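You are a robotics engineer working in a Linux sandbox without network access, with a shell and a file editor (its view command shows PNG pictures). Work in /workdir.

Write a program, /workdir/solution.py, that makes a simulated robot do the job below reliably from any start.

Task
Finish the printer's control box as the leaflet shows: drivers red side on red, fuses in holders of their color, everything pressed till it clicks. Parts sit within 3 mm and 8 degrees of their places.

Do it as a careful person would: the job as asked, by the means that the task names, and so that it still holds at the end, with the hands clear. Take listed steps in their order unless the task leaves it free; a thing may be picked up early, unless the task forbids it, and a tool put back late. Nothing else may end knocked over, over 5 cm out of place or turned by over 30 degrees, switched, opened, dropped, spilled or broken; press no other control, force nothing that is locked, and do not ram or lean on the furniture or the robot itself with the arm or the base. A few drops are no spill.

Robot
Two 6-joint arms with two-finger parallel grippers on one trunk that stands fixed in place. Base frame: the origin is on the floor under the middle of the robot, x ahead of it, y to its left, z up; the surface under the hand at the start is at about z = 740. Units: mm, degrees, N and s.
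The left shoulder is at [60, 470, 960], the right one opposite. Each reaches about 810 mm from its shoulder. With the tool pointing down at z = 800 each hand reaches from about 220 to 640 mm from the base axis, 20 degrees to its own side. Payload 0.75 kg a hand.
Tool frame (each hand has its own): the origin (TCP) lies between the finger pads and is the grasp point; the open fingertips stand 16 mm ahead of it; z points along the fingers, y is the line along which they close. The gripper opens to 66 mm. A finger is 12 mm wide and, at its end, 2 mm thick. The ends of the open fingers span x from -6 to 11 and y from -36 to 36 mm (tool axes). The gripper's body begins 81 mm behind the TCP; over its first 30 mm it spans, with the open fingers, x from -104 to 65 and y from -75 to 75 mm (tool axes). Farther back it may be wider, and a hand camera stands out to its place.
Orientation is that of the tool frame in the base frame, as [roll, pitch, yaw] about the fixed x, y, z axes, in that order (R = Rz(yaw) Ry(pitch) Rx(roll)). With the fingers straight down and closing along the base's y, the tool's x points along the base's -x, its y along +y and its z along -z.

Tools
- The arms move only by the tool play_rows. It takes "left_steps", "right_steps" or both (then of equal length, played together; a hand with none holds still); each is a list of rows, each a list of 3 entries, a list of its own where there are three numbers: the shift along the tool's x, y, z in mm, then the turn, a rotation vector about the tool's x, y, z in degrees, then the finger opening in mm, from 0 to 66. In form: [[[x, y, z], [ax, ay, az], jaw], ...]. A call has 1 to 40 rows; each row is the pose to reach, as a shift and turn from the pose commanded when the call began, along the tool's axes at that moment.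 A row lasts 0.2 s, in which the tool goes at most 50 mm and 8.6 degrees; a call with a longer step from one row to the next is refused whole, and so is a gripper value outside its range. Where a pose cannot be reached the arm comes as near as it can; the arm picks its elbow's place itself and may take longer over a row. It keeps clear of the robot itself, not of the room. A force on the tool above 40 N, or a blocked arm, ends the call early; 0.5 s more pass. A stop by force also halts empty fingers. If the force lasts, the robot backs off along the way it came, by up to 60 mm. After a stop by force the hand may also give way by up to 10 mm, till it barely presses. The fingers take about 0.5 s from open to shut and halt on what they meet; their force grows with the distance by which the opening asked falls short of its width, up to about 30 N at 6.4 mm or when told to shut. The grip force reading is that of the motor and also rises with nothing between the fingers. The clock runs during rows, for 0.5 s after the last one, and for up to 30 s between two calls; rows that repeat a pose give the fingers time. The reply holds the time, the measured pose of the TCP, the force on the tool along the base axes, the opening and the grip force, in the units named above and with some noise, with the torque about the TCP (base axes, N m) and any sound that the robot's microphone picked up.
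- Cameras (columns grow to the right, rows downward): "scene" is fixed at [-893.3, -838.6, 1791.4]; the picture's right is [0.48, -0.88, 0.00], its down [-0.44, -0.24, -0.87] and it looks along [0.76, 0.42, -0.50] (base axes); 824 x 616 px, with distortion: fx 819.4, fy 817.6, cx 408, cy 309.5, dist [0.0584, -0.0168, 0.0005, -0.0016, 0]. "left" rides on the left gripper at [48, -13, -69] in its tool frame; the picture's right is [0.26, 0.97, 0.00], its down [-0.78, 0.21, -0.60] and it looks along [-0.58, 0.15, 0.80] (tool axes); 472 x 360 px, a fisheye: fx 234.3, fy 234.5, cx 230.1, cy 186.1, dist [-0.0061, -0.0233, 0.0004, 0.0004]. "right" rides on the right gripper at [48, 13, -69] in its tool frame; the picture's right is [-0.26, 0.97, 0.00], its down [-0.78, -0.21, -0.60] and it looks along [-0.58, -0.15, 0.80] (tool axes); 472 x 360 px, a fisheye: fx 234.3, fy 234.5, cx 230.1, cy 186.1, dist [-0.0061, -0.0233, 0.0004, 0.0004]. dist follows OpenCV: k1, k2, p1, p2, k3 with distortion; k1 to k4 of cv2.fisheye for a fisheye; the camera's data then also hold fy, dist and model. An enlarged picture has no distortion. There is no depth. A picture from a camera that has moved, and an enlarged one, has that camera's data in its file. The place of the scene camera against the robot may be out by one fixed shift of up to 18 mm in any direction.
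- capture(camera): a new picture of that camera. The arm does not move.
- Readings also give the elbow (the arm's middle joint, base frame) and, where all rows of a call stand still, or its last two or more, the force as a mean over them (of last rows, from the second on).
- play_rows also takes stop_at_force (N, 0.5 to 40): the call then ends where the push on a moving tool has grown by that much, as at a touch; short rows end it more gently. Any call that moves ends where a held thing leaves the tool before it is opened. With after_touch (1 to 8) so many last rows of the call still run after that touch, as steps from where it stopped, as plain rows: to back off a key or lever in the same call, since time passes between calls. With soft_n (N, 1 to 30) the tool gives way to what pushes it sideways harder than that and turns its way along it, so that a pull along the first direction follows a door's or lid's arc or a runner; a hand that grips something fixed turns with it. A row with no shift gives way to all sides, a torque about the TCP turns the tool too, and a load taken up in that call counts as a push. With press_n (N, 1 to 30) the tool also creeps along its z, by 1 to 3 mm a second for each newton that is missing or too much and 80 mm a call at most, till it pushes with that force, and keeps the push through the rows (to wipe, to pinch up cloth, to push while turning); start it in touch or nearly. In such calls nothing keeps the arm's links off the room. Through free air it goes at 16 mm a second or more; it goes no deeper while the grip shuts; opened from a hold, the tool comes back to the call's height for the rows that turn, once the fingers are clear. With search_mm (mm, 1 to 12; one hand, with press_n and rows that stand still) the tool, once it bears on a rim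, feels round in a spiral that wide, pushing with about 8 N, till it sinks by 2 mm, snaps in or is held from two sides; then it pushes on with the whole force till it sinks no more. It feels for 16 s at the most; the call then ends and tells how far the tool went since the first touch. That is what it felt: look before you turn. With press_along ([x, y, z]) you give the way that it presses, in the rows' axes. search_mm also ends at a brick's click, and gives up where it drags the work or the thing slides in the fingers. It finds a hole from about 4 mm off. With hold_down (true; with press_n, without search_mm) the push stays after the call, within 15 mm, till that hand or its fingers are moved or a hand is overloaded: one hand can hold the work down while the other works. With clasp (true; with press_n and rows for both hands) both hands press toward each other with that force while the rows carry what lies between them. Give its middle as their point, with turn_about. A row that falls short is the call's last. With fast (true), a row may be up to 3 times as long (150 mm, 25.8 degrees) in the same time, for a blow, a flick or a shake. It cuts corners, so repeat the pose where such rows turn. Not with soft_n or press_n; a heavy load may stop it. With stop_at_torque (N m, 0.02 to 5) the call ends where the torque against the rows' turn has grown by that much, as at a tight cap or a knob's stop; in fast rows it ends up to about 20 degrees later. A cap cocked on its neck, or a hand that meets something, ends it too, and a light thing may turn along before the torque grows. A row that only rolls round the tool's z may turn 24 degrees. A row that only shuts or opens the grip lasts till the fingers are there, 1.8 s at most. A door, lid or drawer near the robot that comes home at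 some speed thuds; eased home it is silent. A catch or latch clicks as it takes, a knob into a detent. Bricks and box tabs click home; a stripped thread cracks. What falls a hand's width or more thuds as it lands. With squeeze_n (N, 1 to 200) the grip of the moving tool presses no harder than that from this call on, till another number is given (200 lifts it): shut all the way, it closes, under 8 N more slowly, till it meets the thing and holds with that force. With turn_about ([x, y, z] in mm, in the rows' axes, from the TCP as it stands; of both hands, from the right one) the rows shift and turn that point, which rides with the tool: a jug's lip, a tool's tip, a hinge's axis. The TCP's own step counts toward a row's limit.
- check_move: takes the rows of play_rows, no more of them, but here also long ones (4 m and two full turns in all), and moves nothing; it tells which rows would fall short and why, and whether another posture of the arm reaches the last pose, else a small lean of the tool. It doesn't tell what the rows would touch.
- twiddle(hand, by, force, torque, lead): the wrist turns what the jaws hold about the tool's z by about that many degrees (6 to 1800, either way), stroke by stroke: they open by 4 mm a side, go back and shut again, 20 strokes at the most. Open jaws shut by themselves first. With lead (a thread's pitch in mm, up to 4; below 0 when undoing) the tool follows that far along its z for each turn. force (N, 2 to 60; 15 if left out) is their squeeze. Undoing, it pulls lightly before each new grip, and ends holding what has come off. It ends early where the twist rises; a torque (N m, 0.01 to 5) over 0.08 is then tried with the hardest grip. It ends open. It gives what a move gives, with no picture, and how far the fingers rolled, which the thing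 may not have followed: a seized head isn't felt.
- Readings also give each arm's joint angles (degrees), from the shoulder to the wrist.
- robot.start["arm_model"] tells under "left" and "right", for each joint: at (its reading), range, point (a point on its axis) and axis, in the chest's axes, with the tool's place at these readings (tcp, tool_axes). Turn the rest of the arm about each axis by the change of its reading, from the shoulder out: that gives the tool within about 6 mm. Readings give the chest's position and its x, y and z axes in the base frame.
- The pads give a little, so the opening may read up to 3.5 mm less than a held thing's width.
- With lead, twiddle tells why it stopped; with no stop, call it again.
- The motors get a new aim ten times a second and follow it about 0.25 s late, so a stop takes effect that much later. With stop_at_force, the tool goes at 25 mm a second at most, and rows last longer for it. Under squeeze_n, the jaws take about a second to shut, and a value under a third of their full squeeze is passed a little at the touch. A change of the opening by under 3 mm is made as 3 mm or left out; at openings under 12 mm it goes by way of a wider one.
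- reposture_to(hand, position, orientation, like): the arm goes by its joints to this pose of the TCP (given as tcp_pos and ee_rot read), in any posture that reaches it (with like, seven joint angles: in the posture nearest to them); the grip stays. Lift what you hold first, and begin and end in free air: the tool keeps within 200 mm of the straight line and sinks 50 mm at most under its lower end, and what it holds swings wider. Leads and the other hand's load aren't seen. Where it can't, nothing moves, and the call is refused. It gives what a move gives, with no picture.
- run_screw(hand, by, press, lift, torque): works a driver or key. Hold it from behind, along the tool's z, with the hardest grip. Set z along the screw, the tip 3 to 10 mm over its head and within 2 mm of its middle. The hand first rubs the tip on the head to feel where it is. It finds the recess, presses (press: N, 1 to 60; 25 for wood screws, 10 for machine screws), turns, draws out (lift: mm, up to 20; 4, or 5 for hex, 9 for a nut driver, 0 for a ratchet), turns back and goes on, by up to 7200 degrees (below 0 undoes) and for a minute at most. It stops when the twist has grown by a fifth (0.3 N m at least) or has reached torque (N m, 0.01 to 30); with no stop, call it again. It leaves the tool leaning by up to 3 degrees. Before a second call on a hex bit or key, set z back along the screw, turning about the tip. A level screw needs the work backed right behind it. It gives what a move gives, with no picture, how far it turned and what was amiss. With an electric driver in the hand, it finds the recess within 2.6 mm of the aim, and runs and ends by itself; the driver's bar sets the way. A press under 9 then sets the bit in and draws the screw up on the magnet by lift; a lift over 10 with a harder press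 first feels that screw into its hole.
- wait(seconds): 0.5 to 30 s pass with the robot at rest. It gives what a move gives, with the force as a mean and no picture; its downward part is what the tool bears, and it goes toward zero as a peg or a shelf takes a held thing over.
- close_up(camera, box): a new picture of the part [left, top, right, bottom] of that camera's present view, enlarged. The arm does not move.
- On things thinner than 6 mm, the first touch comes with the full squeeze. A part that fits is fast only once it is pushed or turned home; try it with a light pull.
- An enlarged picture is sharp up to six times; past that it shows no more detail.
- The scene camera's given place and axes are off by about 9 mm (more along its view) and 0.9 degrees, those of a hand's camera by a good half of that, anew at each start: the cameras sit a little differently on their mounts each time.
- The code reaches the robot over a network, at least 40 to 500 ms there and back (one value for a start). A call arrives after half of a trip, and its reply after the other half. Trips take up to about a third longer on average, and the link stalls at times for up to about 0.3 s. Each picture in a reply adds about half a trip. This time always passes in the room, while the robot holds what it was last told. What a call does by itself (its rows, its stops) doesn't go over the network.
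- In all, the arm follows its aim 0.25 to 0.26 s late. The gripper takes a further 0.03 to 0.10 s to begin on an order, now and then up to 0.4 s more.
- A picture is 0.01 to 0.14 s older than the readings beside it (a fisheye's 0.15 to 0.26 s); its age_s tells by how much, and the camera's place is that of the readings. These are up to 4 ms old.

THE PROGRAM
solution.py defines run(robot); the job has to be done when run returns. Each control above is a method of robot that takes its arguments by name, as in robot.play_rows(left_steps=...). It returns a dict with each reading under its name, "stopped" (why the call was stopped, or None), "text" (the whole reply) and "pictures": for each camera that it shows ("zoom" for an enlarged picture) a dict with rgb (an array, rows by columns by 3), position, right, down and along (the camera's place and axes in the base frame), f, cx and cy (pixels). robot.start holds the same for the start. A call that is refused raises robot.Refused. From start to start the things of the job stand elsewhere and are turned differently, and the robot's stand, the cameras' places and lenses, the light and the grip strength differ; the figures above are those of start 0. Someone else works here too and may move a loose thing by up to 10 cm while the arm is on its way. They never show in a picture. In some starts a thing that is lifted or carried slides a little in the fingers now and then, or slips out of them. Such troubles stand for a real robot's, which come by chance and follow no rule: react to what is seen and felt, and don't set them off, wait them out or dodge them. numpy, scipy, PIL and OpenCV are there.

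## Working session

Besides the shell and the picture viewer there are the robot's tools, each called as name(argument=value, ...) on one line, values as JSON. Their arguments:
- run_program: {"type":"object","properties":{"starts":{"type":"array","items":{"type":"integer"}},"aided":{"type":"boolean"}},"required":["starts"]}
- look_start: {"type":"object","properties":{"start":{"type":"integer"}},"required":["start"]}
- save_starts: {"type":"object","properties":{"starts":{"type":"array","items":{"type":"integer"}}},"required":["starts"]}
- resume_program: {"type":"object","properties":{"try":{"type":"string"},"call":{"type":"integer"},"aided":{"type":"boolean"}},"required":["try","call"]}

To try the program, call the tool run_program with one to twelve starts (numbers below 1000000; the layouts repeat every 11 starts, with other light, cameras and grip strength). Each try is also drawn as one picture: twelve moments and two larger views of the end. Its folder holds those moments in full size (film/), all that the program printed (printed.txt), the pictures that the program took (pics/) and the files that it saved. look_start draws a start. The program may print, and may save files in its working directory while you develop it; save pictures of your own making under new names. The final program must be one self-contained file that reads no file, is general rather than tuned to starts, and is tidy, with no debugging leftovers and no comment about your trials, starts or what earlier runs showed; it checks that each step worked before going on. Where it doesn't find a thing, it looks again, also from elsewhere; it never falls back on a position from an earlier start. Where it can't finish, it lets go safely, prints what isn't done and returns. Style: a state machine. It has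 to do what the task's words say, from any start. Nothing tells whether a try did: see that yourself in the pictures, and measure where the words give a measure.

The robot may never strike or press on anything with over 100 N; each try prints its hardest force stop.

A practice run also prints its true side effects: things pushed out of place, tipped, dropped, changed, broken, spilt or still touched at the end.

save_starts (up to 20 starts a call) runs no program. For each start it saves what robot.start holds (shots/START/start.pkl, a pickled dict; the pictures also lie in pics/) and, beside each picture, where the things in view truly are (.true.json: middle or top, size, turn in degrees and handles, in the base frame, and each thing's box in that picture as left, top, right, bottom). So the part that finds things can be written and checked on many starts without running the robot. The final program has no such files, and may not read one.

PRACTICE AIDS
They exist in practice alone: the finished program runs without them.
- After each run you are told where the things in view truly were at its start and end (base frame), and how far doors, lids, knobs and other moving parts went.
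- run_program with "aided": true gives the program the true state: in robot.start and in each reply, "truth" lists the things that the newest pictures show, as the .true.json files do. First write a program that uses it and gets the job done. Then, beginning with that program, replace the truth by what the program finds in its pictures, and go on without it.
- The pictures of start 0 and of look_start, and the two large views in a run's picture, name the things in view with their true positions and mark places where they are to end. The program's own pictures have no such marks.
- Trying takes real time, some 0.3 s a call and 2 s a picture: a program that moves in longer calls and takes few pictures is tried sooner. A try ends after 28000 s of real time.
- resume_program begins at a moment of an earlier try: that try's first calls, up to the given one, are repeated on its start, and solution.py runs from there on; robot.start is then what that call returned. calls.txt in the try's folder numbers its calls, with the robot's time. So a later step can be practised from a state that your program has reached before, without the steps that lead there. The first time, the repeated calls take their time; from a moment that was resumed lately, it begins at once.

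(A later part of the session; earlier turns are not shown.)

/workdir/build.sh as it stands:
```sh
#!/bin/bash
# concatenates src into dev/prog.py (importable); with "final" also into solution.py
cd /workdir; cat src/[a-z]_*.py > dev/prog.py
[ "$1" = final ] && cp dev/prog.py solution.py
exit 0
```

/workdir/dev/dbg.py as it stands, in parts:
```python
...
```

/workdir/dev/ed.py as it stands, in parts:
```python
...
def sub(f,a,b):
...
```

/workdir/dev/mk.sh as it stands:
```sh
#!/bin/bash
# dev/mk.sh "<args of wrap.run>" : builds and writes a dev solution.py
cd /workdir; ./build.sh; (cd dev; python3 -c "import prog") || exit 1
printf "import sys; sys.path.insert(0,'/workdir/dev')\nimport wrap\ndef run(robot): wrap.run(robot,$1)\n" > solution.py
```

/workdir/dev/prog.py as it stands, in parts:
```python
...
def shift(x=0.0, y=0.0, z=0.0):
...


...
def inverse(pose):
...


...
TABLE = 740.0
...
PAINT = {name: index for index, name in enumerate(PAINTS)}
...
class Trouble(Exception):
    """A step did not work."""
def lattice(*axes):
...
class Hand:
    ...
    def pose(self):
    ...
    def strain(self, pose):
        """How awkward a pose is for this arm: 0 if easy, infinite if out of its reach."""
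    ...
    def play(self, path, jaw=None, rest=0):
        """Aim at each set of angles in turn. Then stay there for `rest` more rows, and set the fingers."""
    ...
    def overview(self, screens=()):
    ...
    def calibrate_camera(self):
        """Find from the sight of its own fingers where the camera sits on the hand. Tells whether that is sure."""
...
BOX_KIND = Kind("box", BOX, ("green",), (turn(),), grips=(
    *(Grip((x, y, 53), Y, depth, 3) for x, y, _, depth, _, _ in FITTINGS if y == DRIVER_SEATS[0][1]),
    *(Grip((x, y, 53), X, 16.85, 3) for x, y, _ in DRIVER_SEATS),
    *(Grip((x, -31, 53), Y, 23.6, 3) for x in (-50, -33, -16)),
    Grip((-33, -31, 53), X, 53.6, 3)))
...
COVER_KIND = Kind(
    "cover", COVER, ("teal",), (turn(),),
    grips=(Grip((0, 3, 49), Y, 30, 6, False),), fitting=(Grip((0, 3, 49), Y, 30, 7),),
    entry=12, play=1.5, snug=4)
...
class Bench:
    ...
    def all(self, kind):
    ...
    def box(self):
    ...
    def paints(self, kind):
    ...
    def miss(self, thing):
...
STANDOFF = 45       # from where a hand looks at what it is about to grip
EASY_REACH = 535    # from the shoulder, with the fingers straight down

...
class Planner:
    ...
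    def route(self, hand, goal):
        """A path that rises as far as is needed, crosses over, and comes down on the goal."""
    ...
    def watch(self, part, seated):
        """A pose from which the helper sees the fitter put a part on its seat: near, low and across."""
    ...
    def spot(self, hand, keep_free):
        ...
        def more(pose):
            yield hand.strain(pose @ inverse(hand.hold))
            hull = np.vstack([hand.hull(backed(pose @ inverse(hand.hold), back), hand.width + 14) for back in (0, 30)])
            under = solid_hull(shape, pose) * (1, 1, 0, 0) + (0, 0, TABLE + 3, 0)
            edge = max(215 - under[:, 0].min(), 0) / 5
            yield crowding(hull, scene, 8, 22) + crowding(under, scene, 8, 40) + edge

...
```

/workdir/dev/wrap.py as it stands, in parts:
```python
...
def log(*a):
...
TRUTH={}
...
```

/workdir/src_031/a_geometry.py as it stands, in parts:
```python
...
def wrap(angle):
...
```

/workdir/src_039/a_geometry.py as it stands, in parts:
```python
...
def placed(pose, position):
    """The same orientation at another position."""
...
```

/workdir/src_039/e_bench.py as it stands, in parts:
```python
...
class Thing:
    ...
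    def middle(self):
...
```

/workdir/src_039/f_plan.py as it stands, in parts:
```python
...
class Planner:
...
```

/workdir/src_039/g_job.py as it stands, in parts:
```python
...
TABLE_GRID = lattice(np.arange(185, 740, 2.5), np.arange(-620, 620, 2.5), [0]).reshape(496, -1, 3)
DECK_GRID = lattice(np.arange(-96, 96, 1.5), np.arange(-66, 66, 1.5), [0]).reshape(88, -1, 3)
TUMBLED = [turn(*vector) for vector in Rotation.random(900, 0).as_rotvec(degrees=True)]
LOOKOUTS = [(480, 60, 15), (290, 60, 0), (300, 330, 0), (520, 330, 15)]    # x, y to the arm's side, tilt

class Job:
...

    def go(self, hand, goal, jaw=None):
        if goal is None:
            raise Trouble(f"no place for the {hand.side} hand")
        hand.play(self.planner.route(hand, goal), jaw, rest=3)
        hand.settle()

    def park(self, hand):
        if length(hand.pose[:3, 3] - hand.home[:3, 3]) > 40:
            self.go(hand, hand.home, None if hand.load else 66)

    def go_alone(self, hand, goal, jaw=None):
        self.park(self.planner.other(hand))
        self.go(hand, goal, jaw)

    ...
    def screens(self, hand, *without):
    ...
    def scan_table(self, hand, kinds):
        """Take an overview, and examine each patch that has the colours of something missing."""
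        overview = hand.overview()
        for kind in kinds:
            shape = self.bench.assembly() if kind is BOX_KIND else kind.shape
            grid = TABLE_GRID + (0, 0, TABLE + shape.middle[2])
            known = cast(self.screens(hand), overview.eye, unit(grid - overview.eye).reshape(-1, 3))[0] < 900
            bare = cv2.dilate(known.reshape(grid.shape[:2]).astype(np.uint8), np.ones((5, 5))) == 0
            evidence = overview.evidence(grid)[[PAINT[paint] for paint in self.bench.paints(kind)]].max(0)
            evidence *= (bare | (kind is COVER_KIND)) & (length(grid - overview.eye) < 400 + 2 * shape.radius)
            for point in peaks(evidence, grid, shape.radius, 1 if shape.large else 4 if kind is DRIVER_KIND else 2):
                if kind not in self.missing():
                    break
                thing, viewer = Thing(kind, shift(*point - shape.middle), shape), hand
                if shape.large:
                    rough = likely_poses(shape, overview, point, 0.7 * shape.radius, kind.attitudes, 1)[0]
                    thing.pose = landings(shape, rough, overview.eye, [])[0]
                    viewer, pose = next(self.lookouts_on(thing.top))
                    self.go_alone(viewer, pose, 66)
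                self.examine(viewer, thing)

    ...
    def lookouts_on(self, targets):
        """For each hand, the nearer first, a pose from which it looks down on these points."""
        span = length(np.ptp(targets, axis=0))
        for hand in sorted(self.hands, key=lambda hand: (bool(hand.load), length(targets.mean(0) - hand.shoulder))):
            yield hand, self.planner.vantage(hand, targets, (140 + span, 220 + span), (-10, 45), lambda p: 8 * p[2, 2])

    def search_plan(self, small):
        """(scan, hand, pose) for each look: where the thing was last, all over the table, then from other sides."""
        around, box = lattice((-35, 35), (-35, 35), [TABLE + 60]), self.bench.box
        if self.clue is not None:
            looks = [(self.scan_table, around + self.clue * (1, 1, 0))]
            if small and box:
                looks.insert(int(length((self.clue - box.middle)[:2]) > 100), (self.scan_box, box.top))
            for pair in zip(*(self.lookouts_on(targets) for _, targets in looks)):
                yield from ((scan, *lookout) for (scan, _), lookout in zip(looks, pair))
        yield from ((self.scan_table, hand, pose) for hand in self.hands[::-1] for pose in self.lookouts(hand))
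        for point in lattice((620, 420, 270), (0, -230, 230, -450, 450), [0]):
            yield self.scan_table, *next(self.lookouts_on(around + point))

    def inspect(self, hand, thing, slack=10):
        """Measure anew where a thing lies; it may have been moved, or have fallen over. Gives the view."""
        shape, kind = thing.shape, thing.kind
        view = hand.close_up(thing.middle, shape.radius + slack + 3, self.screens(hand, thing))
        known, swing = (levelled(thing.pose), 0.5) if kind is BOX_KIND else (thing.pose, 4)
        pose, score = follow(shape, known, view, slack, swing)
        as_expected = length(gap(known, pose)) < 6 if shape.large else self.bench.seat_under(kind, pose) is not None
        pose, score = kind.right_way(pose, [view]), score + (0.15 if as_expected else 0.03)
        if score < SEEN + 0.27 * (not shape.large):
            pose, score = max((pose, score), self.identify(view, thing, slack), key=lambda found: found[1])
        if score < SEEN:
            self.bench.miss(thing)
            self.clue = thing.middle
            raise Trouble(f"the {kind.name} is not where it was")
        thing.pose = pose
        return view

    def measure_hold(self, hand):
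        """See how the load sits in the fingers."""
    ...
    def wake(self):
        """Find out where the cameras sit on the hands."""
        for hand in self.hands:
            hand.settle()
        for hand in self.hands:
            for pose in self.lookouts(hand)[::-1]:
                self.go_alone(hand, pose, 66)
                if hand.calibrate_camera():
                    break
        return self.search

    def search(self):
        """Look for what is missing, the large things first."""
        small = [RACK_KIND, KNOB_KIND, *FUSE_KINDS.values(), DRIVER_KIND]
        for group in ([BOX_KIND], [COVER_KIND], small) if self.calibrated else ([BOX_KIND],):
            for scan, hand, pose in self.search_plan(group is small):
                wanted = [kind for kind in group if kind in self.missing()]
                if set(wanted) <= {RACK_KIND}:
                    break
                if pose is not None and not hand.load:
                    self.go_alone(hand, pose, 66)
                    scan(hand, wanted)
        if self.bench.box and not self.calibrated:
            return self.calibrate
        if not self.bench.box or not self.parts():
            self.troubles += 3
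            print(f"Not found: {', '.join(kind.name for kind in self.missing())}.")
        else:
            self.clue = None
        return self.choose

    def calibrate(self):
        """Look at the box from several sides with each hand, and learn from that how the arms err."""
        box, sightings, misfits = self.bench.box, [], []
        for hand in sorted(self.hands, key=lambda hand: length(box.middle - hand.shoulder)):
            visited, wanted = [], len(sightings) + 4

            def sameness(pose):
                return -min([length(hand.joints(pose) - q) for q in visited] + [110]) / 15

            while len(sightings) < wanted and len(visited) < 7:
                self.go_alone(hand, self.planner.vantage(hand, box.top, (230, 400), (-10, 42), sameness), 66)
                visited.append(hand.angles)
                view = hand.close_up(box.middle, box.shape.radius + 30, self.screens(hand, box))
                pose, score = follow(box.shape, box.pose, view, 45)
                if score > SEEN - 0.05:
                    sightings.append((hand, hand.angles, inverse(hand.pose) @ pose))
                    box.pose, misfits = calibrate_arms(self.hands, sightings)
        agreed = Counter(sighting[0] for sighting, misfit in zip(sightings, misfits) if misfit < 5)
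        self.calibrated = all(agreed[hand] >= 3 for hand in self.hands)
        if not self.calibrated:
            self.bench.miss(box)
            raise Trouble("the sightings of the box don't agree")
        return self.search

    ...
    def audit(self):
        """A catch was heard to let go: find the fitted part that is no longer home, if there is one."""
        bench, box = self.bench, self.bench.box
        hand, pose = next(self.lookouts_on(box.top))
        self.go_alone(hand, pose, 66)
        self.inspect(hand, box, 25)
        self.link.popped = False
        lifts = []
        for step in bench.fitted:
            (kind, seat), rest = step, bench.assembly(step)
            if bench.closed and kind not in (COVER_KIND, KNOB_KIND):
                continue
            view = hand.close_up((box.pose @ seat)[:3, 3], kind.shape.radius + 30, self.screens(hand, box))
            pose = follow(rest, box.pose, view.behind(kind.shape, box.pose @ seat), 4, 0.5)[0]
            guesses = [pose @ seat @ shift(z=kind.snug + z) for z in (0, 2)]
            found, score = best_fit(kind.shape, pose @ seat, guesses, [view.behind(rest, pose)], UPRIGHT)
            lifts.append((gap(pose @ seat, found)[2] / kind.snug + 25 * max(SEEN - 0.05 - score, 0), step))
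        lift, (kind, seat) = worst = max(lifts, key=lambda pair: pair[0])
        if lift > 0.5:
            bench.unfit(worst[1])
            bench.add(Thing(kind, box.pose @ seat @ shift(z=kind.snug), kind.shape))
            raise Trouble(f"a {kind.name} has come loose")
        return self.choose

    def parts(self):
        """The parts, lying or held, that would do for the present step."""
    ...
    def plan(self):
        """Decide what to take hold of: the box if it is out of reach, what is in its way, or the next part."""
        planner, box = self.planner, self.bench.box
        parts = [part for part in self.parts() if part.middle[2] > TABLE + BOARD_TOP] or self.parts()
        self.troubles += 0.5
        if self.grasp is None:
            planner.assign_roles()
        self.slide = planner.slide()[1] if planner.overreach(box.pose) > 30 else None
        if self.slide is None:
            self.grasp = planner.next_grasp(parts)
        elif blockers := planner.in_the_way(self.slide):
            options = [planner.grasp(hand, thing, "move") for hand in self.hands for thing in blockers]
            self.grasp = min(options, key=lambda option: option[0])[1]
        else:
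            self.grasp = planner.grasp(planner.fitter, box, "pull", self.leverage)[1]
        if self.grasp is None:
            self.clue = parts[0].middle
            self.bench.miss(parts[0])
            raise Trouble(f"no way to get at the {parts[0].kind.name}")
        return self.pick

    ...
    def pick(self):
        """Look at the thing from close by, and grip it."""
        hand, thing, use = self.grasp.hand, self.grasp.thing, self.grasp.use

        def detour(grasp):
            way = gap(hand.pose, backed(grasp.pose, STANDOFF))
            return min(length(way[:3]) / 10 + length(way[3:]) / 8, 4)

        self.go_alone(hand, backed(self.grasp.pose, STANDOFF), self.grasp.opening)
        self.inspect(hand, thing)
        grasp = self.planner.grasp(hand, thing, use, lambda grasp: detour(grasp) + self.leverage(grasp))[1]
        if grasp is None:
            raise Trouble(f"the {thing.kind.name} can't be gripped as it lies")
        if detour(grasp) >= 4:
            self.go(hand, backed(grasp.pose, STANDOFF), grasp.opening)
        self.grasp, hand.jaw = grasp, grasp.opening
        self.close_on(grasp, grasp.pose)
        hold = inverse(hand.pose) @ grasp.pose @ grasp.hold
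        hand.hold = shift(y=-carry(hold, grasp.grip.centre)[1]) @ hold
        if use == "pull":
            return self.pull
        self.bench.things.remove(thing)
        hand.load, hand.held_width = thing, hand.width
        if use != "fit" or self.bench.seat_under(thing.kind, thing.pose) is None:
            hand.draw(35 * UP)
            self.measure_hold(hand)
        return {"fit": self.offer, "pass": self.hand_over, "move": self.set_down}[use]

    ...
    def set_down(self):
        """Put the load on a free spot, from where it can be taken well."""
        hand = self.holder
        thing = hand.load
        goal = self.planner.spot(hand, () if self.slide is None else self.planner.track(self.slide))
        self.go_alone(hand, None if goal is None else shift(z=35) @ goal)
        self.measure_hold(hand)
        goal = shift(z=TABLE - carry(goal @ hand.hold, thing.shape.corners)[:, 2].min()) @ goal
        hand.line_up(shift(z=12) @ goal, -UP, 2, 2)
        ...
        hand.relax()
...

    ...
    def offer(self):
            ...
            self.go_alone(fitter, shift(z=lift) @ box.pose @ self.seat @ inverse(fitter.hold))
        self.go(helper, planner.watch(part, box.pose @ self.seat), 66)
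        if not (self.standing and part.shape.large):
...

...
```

View /tmp/m.png

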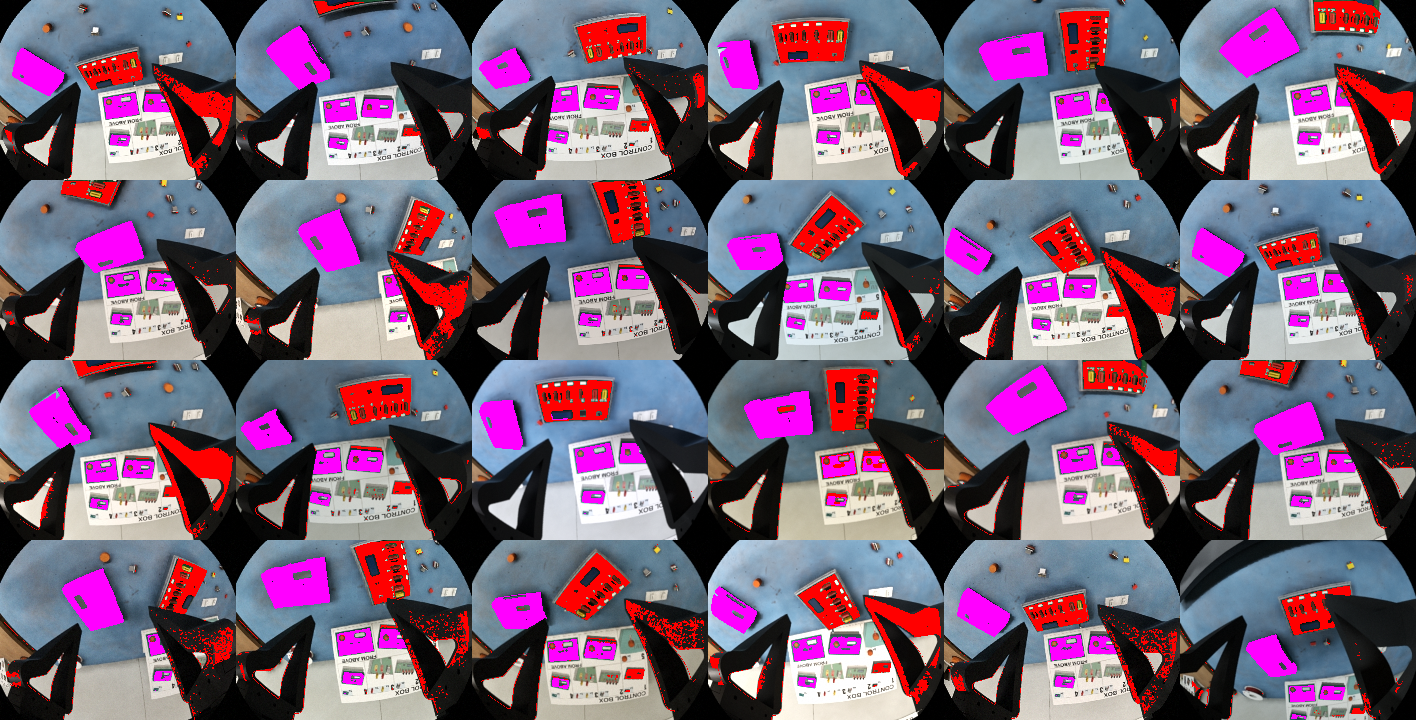

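```bash
cd /workdir/dev
python3 - <<'E'
from ed import *
g='g_job'
sub(g,'''DECK_GRID = lattice(np.arange(-96, 96, 1.5), np.arange(-66, 66, 1.5), [0]).reshape(88, -1, 3)
''','''DECK_GRID = lattice(np.arange(-96, 96, 1.5), np.arange(-66, 66, 1.5), [0]).reshape(88, -1, 3)
NEAR_GRID = lattice(np.arange(-72, 73, 6), np.arange(-72, 73, 6), [TABLE + 30]).reshape(25, -1, 3)
''')
sub(g,'''    def go(self, hand, goal, jaw=None):
        if goal is None:
            raise Trouble(f"no place for the {hand.side} hand")
        hand.play(self.planner.route(hand, goal), jaw, rest=3)
''','''    def go(self, hand, goal, jaw=66):
        """Travel to a pose, and set the fingers there if they are empty."""
        if goal is None:
            raise Trouble(f"no place for the {hand.side} hand")
        hand.play(self.planner.route(hand, goal), None if hand.load else jaw, rest=3)
''')
sub(g,"self.go(hand, hand.home, None if hand.load else 66)","self.go(hand, hand.home)")
sub(g,"def go_alone(self, hand, goal, jaw=None):","def go_alone(self, hand, goal, jaw=66):")
sub(g,'''                    viewer, pose = next(self.lookouts_on(thing.top))
                    self.go_alone(viewer, pose, 66)
''','''                    viewer, pose = self.best_lookout(thing.top)
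                    self.go_alone(viewer, pose)
''')
sub(g,'''        """For each hand, the nearer first, a pose from which it looks down on these points."""''',
'''        """For each hand, the free and nearer first, a pose from which it looks down on these points, or None."""''')
sub(g,'''    def search_plan(self, small):''','''    def best_lookout(self, targets):
        return next((pair for pair in self.lookouts_on(targets) if pair[1] is not None), (self.hands[0], None))

    def search_plan(self, small):''')
sub(g,"yield self.scan_table, *next(self.lookouts_on(around + point))","yield self.scan_table, *self.best_lookout(around + point)")
sub(g,'''    def inspect(self, hand, thing, slack=10):''','''    def lose(self, thing, reason):
        """Give up where a thing was believed to be, so that it is looked for anew."""
        self.bench.miss(thing)
        self.clue = thing.middle
        raise Trouble(f"the {thing.kind.name} {reason}")

    def look_out(self, hand, point):
        """Before the hand goes down on a place, see that nothing large has been moved there."""
        load = [(hand.load.shape, hand.pose @ hand.hold)] if hand.load else []
        evidence = hand.overview(self.screens(hand) + load).evidence(NEAR_GRID + point * (1, 1, 0))
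        for thing in self.bench.all(COVER_KIND) + self.bench.all(BOX_KIND):
            lead = evidence[PAINT[self.bench.paints(thing.kind)[0]]] - evidence[PAINT["black"]].clip(0)
            if cv2.erode(lead, np.ones((3, 3))).max() > 0.5:
                self.lose(thing, "has come in the way")

    def inspect(self, hand, thing, slack=10):''')
sub(g,'''            self.bench.miss(thing)
            self.clue = thing.middle
            raise Trouble(f"the {kind.name} is not where it was")
''','''            self.lose(thing, "is not where it was")
''')
sub(g,'''                self.go_alone(hand, pose, 66)
                if hand.calibrate_camera():''','''                self.go_alone(hand, pose)
                if hand.calibrate_camera():''')
sub(g,'''                if pose is not None and not hand.load:
                    self.go_alone(hand, pose, 66)
''','''                hampered = hand.load and (group is small or hand.load.shape.large)
                if pose is not None and not hampered:
                    self.go_alone(hand, pose)
''')
sub(g,"(230, 400), (-10, 42), sameness), 66)","(230, 400), (-10, 42), sameness))")
sub(g,'''        hand, pose = next(self.lookouts_on(box.top))
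        self.go_alone(hand, pose, 66)
''','''        hand, pose = self.best_lookout(box.top)
        self.go_alone(hand, pose)
''')
sub(g,'''            self.clue = parts[0].middle
            self.bench.miss(parts[0])
            raise Trouble(f"no way to get at the {parts[0].kind.name}")
''','''            self.lose(parts[0], "can't be got at")
''')
sub(g,'''        self.inspect(hand, thing)
        grasp =''','''        self.inspect(hand, thing)
        self.look_out(hand, self.grasp.pose[:3, 3])
        grasp =''')
sub(g,'''        self.go_alone(hand, None if goal is None else shift(z=35) @ goal)
        self.measure_hold(hand)
''','''        self.go_alone(hand, None if goal is None else shift(z=HOVER) @ goal)
        self.measure_hold(hand)
        self.look_out(hand, goal[:3, 3])
''')
sub(g,"planner.watch(part, box.pose @ self.seat), 66)","planner.watch(part, box.pose @ self.seat))")
f='f_plan'
sub(f,'''EASY_REACH = 535 ''','''HOVER = 60          # and from where it looks at the spot on which it is about to set its load
EASY_REACH = 535 ''')
sub(f,'''            yield hand.strain(pose @ inverse(hand.hold))
''','''            yield max(hand.strain(shift(z=height) @ pose @ inverse(hand.hold)) for height in (0, HOVER))
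''')
E
cat >> wrap.py <<'E'
_lo=P.Job.look_out
def look_out(j,hand,point):
    er=cv2.erode;seen=[]
    def spy(a,k): r=er(a,k);seen.append('%.2f/%d'%(r.max(),(a>0.5).sum()));return r
    cv2.erode=spy
    try: _lo(j,hand,point)
    finally: cv2.erode=er;log('   look_out c%d'%CALLS[0],*seen)
P.Job.look_out=look_out
E
grep -n ", 66)" ../src/g_job.py; cd .. && dev/mk.sh "limit=135" && awk 'length>120' dev/prog.py
```

```text
(no output)
```

run_program(starts=[76,70])

```text
start 76: the program ran to its end; ended at 333 s after 143 calls; force stops 0; side effects: cb driver0 is still touched; picture: runs/040_start76/film.png
truly, at the start (base frame, mm): control box middle [631.0, -68.0, 784.0], turned 17.0 degrees; stepper driver middle [329.0, -42.0, 747.0], turned -98.0 degrees; stepper driver middle [325.0, -95.0, 747.0], turned -15.0 degrees; stepper driver middle [483.0, 88.0, 747.0], turned 104.0 degrees; stepper driver middle [533.0, 131.0, 747.0], turned 84.0 degrees; red fuse middle [510.0, 172.0, 743.0], turned -149.0 degrees; yellow fuse middle [419.0, 162.0, 743.0], turned -81.0 degrees; box cover middle [540.0, -425.0, 768.0], turned -154.0 degrees; menu knob middle [496.0, -257.0, 749.0], turned -147.0 degrees
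truly, at the end (base frame, mm): control box middle [434.0, -220.0, 784.0], turned 14.0 degrees; stepper driver middle [325.0, -34.0, 768.0], turned -93.0 degrees; stepper driver middle [325.0, -95.0, 747.0], turned -15.0 degrees; stepper driver middle [368.0, -214.0, 800.0], turned 14.0 degrees; stepper driver middle [533.0, 131.0, 747.0], turned 84.0 degrees; box cover middle [540.0, -425.0, 768.0], turned -154.0 degrees; menu knob middle [360.0, -413.0, 749.0], turned -152.0 degrees; fuse rack middle [647.0, 105.0, 746.0], turned -90.0 degrees
end c143 left 7 real 500

start 70: the program ran to its end; ended at 330 s after 145 calls; force stops 0; side effects: cb driver3 is still touched; picture: runs/040_start70/film.png
truly, at the start (base frame, mm): control box middle [555.0, -6.0, 784.0], turned -7.0 degrees; stepper driver middle [585.0, 391.0, 747.0], turned 8.0 degrees; stepper driver middle [470.0, 272.0, 747.0], turned 56.0 degrees; stepper driver middle [392.0, 126.0, 747.0], turned -59.0 degrees; stepper driver middle [453.0, 121.0, 747.0], turned 126.0 degrees; red fuse middle [492.0, 318.0, 743.0], turned -119.0 degrees; yellow fuse middle [581.0, 220.0, 743.0], turned 45.0 degrees; box cover middle [553.0, -211.0, 768.0], turned -102.0 degrees; menu knob middle [408.0, -91.0, 749.0], turned 123.0 degrees; fuse rack middle [647.0, 255.0, 746.0], turned -90.0 degrees
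truly, at the end (base frame, mm): control box middle [391.0, -149.0, 784.0], turned -5.0 degrees; stepper driver middle [585.0, 391.0, 747.0], turned 8.0 degrees; stepper driver middle [470.0, 272.0, 747.0], turned 56.0 degrees; stepper driver middle [392.0, 126.0, 747.0], turned -59.0 degrees; stepper driver middle [446.0, 126.0, 772.0], turned 124.0 degrees; red fuse middle [492.0, 318.0, 743.0], turned -119.0 degrees; yellow fuse middle [581.0, 220.0, 743.0], turned 45.0 degrees; box cover middle [530.0, -374.0, 768.0], turned -173.0 degrees; menu knob middle [348.0, -310.0, 749.0], turned 104.0 degrees; fuse rack middle [647.0, 255.0, 746.0], turned -90.0 degrees; leaflet middle [860.0, 41.0, 873.0], turned -93.0 degrees
end c145 left 8 real 477
```

```bash
cd /workdir && grep -h "look_out\|^!!" runs/040_start7*/log.txt; cat > /tmp/f.py <<'E'
import cv2,numpy as np,glob
fs=[f'/workdir/runs/039_start76/film/{n}' for n in('03_121s.png','04_184s.png')]
cv2.imwrite('/tmp/m.png',np.hstack([cv2.imread(f) for f in fs]))
E
python3 /tmp/f.py
```

```text
   look_out c85 0.00/0 0.00/0
   look_out c95 0.00/0 0.00/0
   look_out c104 0.00/0 0.15/14
   look_out c114 0.00/18
   look_out c123 -0.00/0 0.00/0
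   look_out c137 -0.00/0 -0.00/0
   look_out c57 0.00/0 0.00/0
   look_out c68 0.00/0 0.00/0
   look_out c77 -0.00/0 -0.00/0
   look_out c92 -0.00/0 -0.00/0
   look_out c135 -0.00/0 -0.00/0
```

View /tmp/m.png

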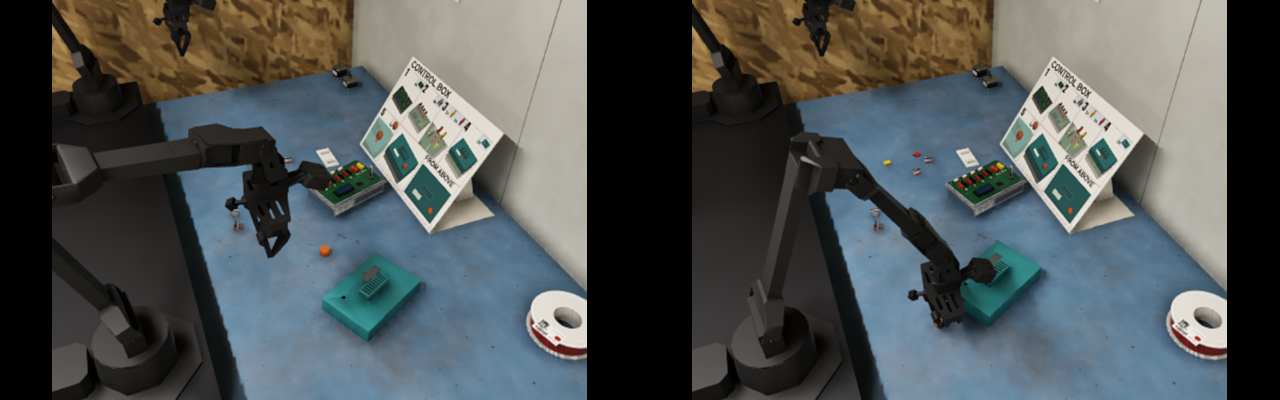

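```bash
cd /workdir && grep -n "^SET_DOWN\|^PICK\|^PLAN" runs/040_start76/log.txt | head -5; ls runs/040_start76/marks | sort -n | tr '\n' ' '
cat >> dev/wrap.py <<'E'
def stale(job,state):
    """dev test: believe the cover 90 mm off, and aim the next spot at its true edge"""
    if state.__name__=='set_down' and not TRUTH.get('stale'):
        TRUTH['stale']=1;c=job.bench.all(P.COVER_KIND)[0];true=c.middle.copy();c.pose=P.shift(80,-45)@c.pose;S=job.planner.spot
        def spot(h,k):
            del job.planner.__dict__['spot'];g=S(h,k);return P.placed(g,(*(true[:2]+(-85,35)),g[2,3]))
        job.planner.spot=spot
E
```

```text
29:PLAN c53 t115 real170
31:PICK c53 t115 real172
39:SET_DOWN c65 t145 real211
46:PLAN c74 t166 real246
48:PICK c74 t166 real246
0.pkl 8.pkl 12.pkl 29.pkl 53.pkl 65.pkl 74.pkl 83.pkl 88.pkl 101.pkl 111.pkl 115.pkl 124.pkl 127.pkl 131.pkl 143.pkl 
```

```bash
cd /workdir && dev/mk.sh "mark='/workdir/runs/040_start76/marks/65.pkl',limit=100,stop=wrap.stale" && cat solution.py
```

```text
import sys; sys.path.insert(0,'/workdir/dev')
import wrap
def run(robot): wrap.run(robot,mark='/workdir/runs/040_start76/marks/65.pkl',limit=100,stop=wrap.stale)
```

resume_program(try="040_start76", call=65)

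```text
start 76: the program ran to its end; ended at 145 s after 0 calls; force stops 0; side effects: cb knob is still touched; picture: runs/041_start76/film.png
truly, at the start (base frame, mm): control box middle [631.0, -68.0, 784.0], turned 17.0 degrees; stepper driver middle [329.0, -42.0, 747.0], turned -98.0 degrees; stepper driver middle [325.0, -95.0, 747.0], turned -15.0 degrees; stepper driver middle [483.0, 88.0, 747.0], turned 104.0 degrees; stepper driver middle [533.0, 131.0, 747.0], turned 84.0 degrees; red fuse middle [510.0, 172.0, 743.0], turned -149.0 degrees; yellow fuse middle [419.0, 162.0, 743.0], turned -81.0 degrees; box cover middle [540.0, -425.0, 768.0], turned -154.0 degrees; menu knob middle [496.0, -257.0, 749.0], turned -147.0 degrees
truly, at the end (base frame, mm): control box middle [631.0, -68.0, 784.0], turned 17.0 degrees; stepper driver middle [329.0, -42.0, 747.0], turned -98.0 degrees; stepper driver middle [325.0, -95.0, 747.0], turned -15.0 degrees; stepper driver middle [483.0, 88.0, 747.0], turned 104.0 degrees; stepper driver middle [533.0, 131.0, 747.0], turned 84.0 degrees; red fuse middle [510.0, 172.0, 743.0], turned -149.0 degrees; yellow fuse middle [419.0, 162.0, 743.0], turned -81.0 degrees; box cover middle [540.0, -425.0, 768.0], turned -154.0 degrees; menu knob middle [488.0, -261.0, 774.0], turned -147.0 degrees; fuse rack middle [647.0, 105.0, 746.0], turned -90.0 degrees; leaflet middle [859.0, -79.0, 873.0], turned -90.0 degrees
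e);log('%s c%d t%.0f real%.0f'%(state.__name__.upper(),CALLS[0],job.link.latest['time_s'],time.time()-t0))
    ~~~~^^^^^^^^^^^
  File "/workdir/dev/wrap.py", line 75, in dump
    os.makedirs('marks',exist_ok=True);K(open('marks/%d.pkl'%CALLS[0],'wb')).dump((job,state.__name__,N[0],{k:v for k,v in job.link.latest.items() if k not in('pictures','truth')}))
                                       ~~~~~~~~~~~~~~~~~~~~~~~~~~~~~~~~~~~~~~~~~~^^^^^^^^^^^^^^^^^^^^^^^^^^^^^^^^^^^^^^^^^^^^^^^^^^^^^^^^^^^^^^^^^^^^^^^^^^^^^^^^^^^^^^^^^^^^^^^^^^^^
AttributeError: Can't get local object 'stale.<locals>.spot'

end c65 left 8 real 0
```

```bash
cd /workdir && python3 - <<'E'
s=open('dev/wrap.py').read()
s=s.replace("S=job.planner.spot\n","S=P.Planner.spot\n").replace("def spot(h,k):\n            del job.planner.__dict__['spot'];g=S(h,k)","def spot(p,h,k):\n            P.Planner.spot=S;g=S(p,h,k)").replace("job.planner.spot=spot","P.Planner.spot=spot")
open('dev/wrap.py','w').write(s)
E
tail -8 dev/wrap.py
```

```text
P.Job.look_out=look_out
def stale(job,state):
    """dev test: believe the cover 90 mm off, and aim the next spot at its true edge"""
    if state.__name__=='set_down' and not TRUTH.get('stale'):
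        TRUTH['stale']=1;c=job.bench.all(P.COVER_KIND)[0];true=c.middle.copy();c.pose=P.shift(80,-45)@c.pose;S=P.Planner.spot
        def spot(p,h,k):
            P.Planner.spot=S;g=S(p,h,k);return P.placed(g,(*(true[:2]+(-85,35)),g[2,3]))
        P.Planner.spot=spot
```

resume_program(try="040_start76", call=65)

```text
start 76: the program ran to its end; ended at 237 s after 43 calls; force stops 0; side effects: cb driver2 is still touched; picture: runs/042_start76/film.png
truly, at the start (base frame, mm): control box middle [631.0, -68.0, 784.0], turned 17.0 degrees; stepper driver middle [329.0, -42.0, 747.0], turned -98.0 degrees; stepper driver middle [325.0, -95.0, 747.0], turned -15.0 degrees; stepper driver middle [483.0, 88.0, 747.0], turned 104.0 degrees; stepper driver middle [533.0, 131.0, 747.0], turned 84.0 degrees; red fuse middle [510.0, 172.0, 743.0], turned -149.0 degrees; yellow fuse middle [419.0, 162.0, 743.0], turned -81.0 degrees; box cover middle [540.0, -425.0, 768.0], turned -154.0 degrees; menu knob middle [496.0, -257.0, 749.0], turned -147.0 degrees
truly, at the end (base frame, mm): control box middle [443.0, -213.0, 784.0], turned 14.0 degrees; stepper driver middle [329.0, -42.0, 747.0], turned -98.0 degrees; stepper driver middle [325.0, -95.0, 747.0], turned -15.0 degrees; stepper driver middle [478.0, 94.0, 768.0], turned 101.0 degrees; stepper driver middle [533.0, 131.0, 747.0], turned 84.0 degrees; red fuse middle [510.0, 172.0, 743.0], turned -149.0 degrees; yellow fuse middle [419.0, 162.0, 743.0], turned -81.0 degrees; box cover middle [540.0, -425.0, 768.0], turned -154.0 degrees; menu knob middle [390.0, -454.0, 749.0], turned -162.0 degrees; fuse rack middle [647.0, 105.0, 746.0], turned -90.0 degrees; leaflet middle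 [859.0, -79.0, 873.0], turned -90.0 degrees
c68 set_down: the cover has come in the way
end c108 left 8 real 150
```

```bash
cd /workdir && cut -c1-150 runs/042_start76/log.txt | head -32
```

```text
SET_DOWN c65 t145 real0
   #25 c67 measure_hold KNOB 0.78 (446.2 -392.1 795.7 | 5.7 2.4 82.7)
   measure_hold (-0.7 0.0 8.0 | 179.8 -0.1 119.4) w 23.8
   look_out c68 1.00/90
!! set_down: the cover has come in the way
RECOVER c68 t150 real10
   #26 c70 measure_hold KNOB 0.78 (445.8 -392.4 795.1 | 5.0 3.9 67.7)
   measure_hold (-0.7 0.0 8.1 | 179.8 -0.1 134.5) w 23.8
CHOOSE c70 t152 real14
SEARCH c70 t152 real14
   #27 c74 identify COVER 0.69 (534.8 -427.4 740.2 | 0.9 -0.0 -153.5)
   #28 c74 identify COVER 0.69 (534.6 -427.4 740.3 | 0.8 -0.2 -153.5)
CHOOSE c74 t159 real28
SET_DOWN c74 t159 real28
   #29 c76 measure_hold KNOB 0.77 (382.8 -456.3 798.7 | 0.4 0.1 47.7)
   measure_hold (-0.7 0.1 8.1 | 179.8 0.1 149.5) w 23.8
   look_out c77 -0.00/0 -0.00/0
   line_up c79 right miss [-0.3  1.1  0.4 -0.1  0.2  0.1]
   glide miss [-0.3  0.6 -2.4] dq [ 1 -4 -1 -1  6  2]
CHOOSE c83 t179 real61
PLAN c83 t179 real61
   plan right pull box (588.0 -113.6 791.8 | -180.0 24.0 -163.3) tilt 24 skew 0 w 23.6 37.6 slide [-187.8 -132.8    0. ]
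PICK c83 t179 real61
   #30 c85 inspect BOX+ 0.69 (625.7 -69.1 740.1 | -0.1 -0.2 16.7)
   look_out c86 -0.00/0 -0.00/0
   line_up c89 right miss [ 0.8  0.2 -1.1  0.1  0.1 -0.2]
   glide miss [0.8 0.2 0.4] dq [ 1  1 -2  0  3 -1]
   close_on c91 right miss [-0.6  0.1  0.6 -0.  -0.1 -0.1] w 23.8 F [-4.4 -2.6  3.9] op 38
PULL c91 t196 real84
   #31 c96 inspect BOX+ 0.70 (438.6 -212.3 740.7 | 0.1 -0.4 14.1)
CHOOSE c96 t208 real109
PLAN c96 t208 real109
```

```bash
cd /workdir && dev/mk.sh "limit=1300,drops=[[0,2,4,5,7],[1,3,4,5,6],[0,1,4,-5,5,7],[2,3,-2,4,5,7]]" && cat solution.py
```

```text
import sys; sys.path.insert(0,'/workdir/dev')
import wrap
def run(robot): wrap.run(robot,limit=1300,drops=[[0,2,4,5,7],[1,3,4,5,6],[0,1,4,-5,5,7],[2,3,-2,4,5,7]])
```

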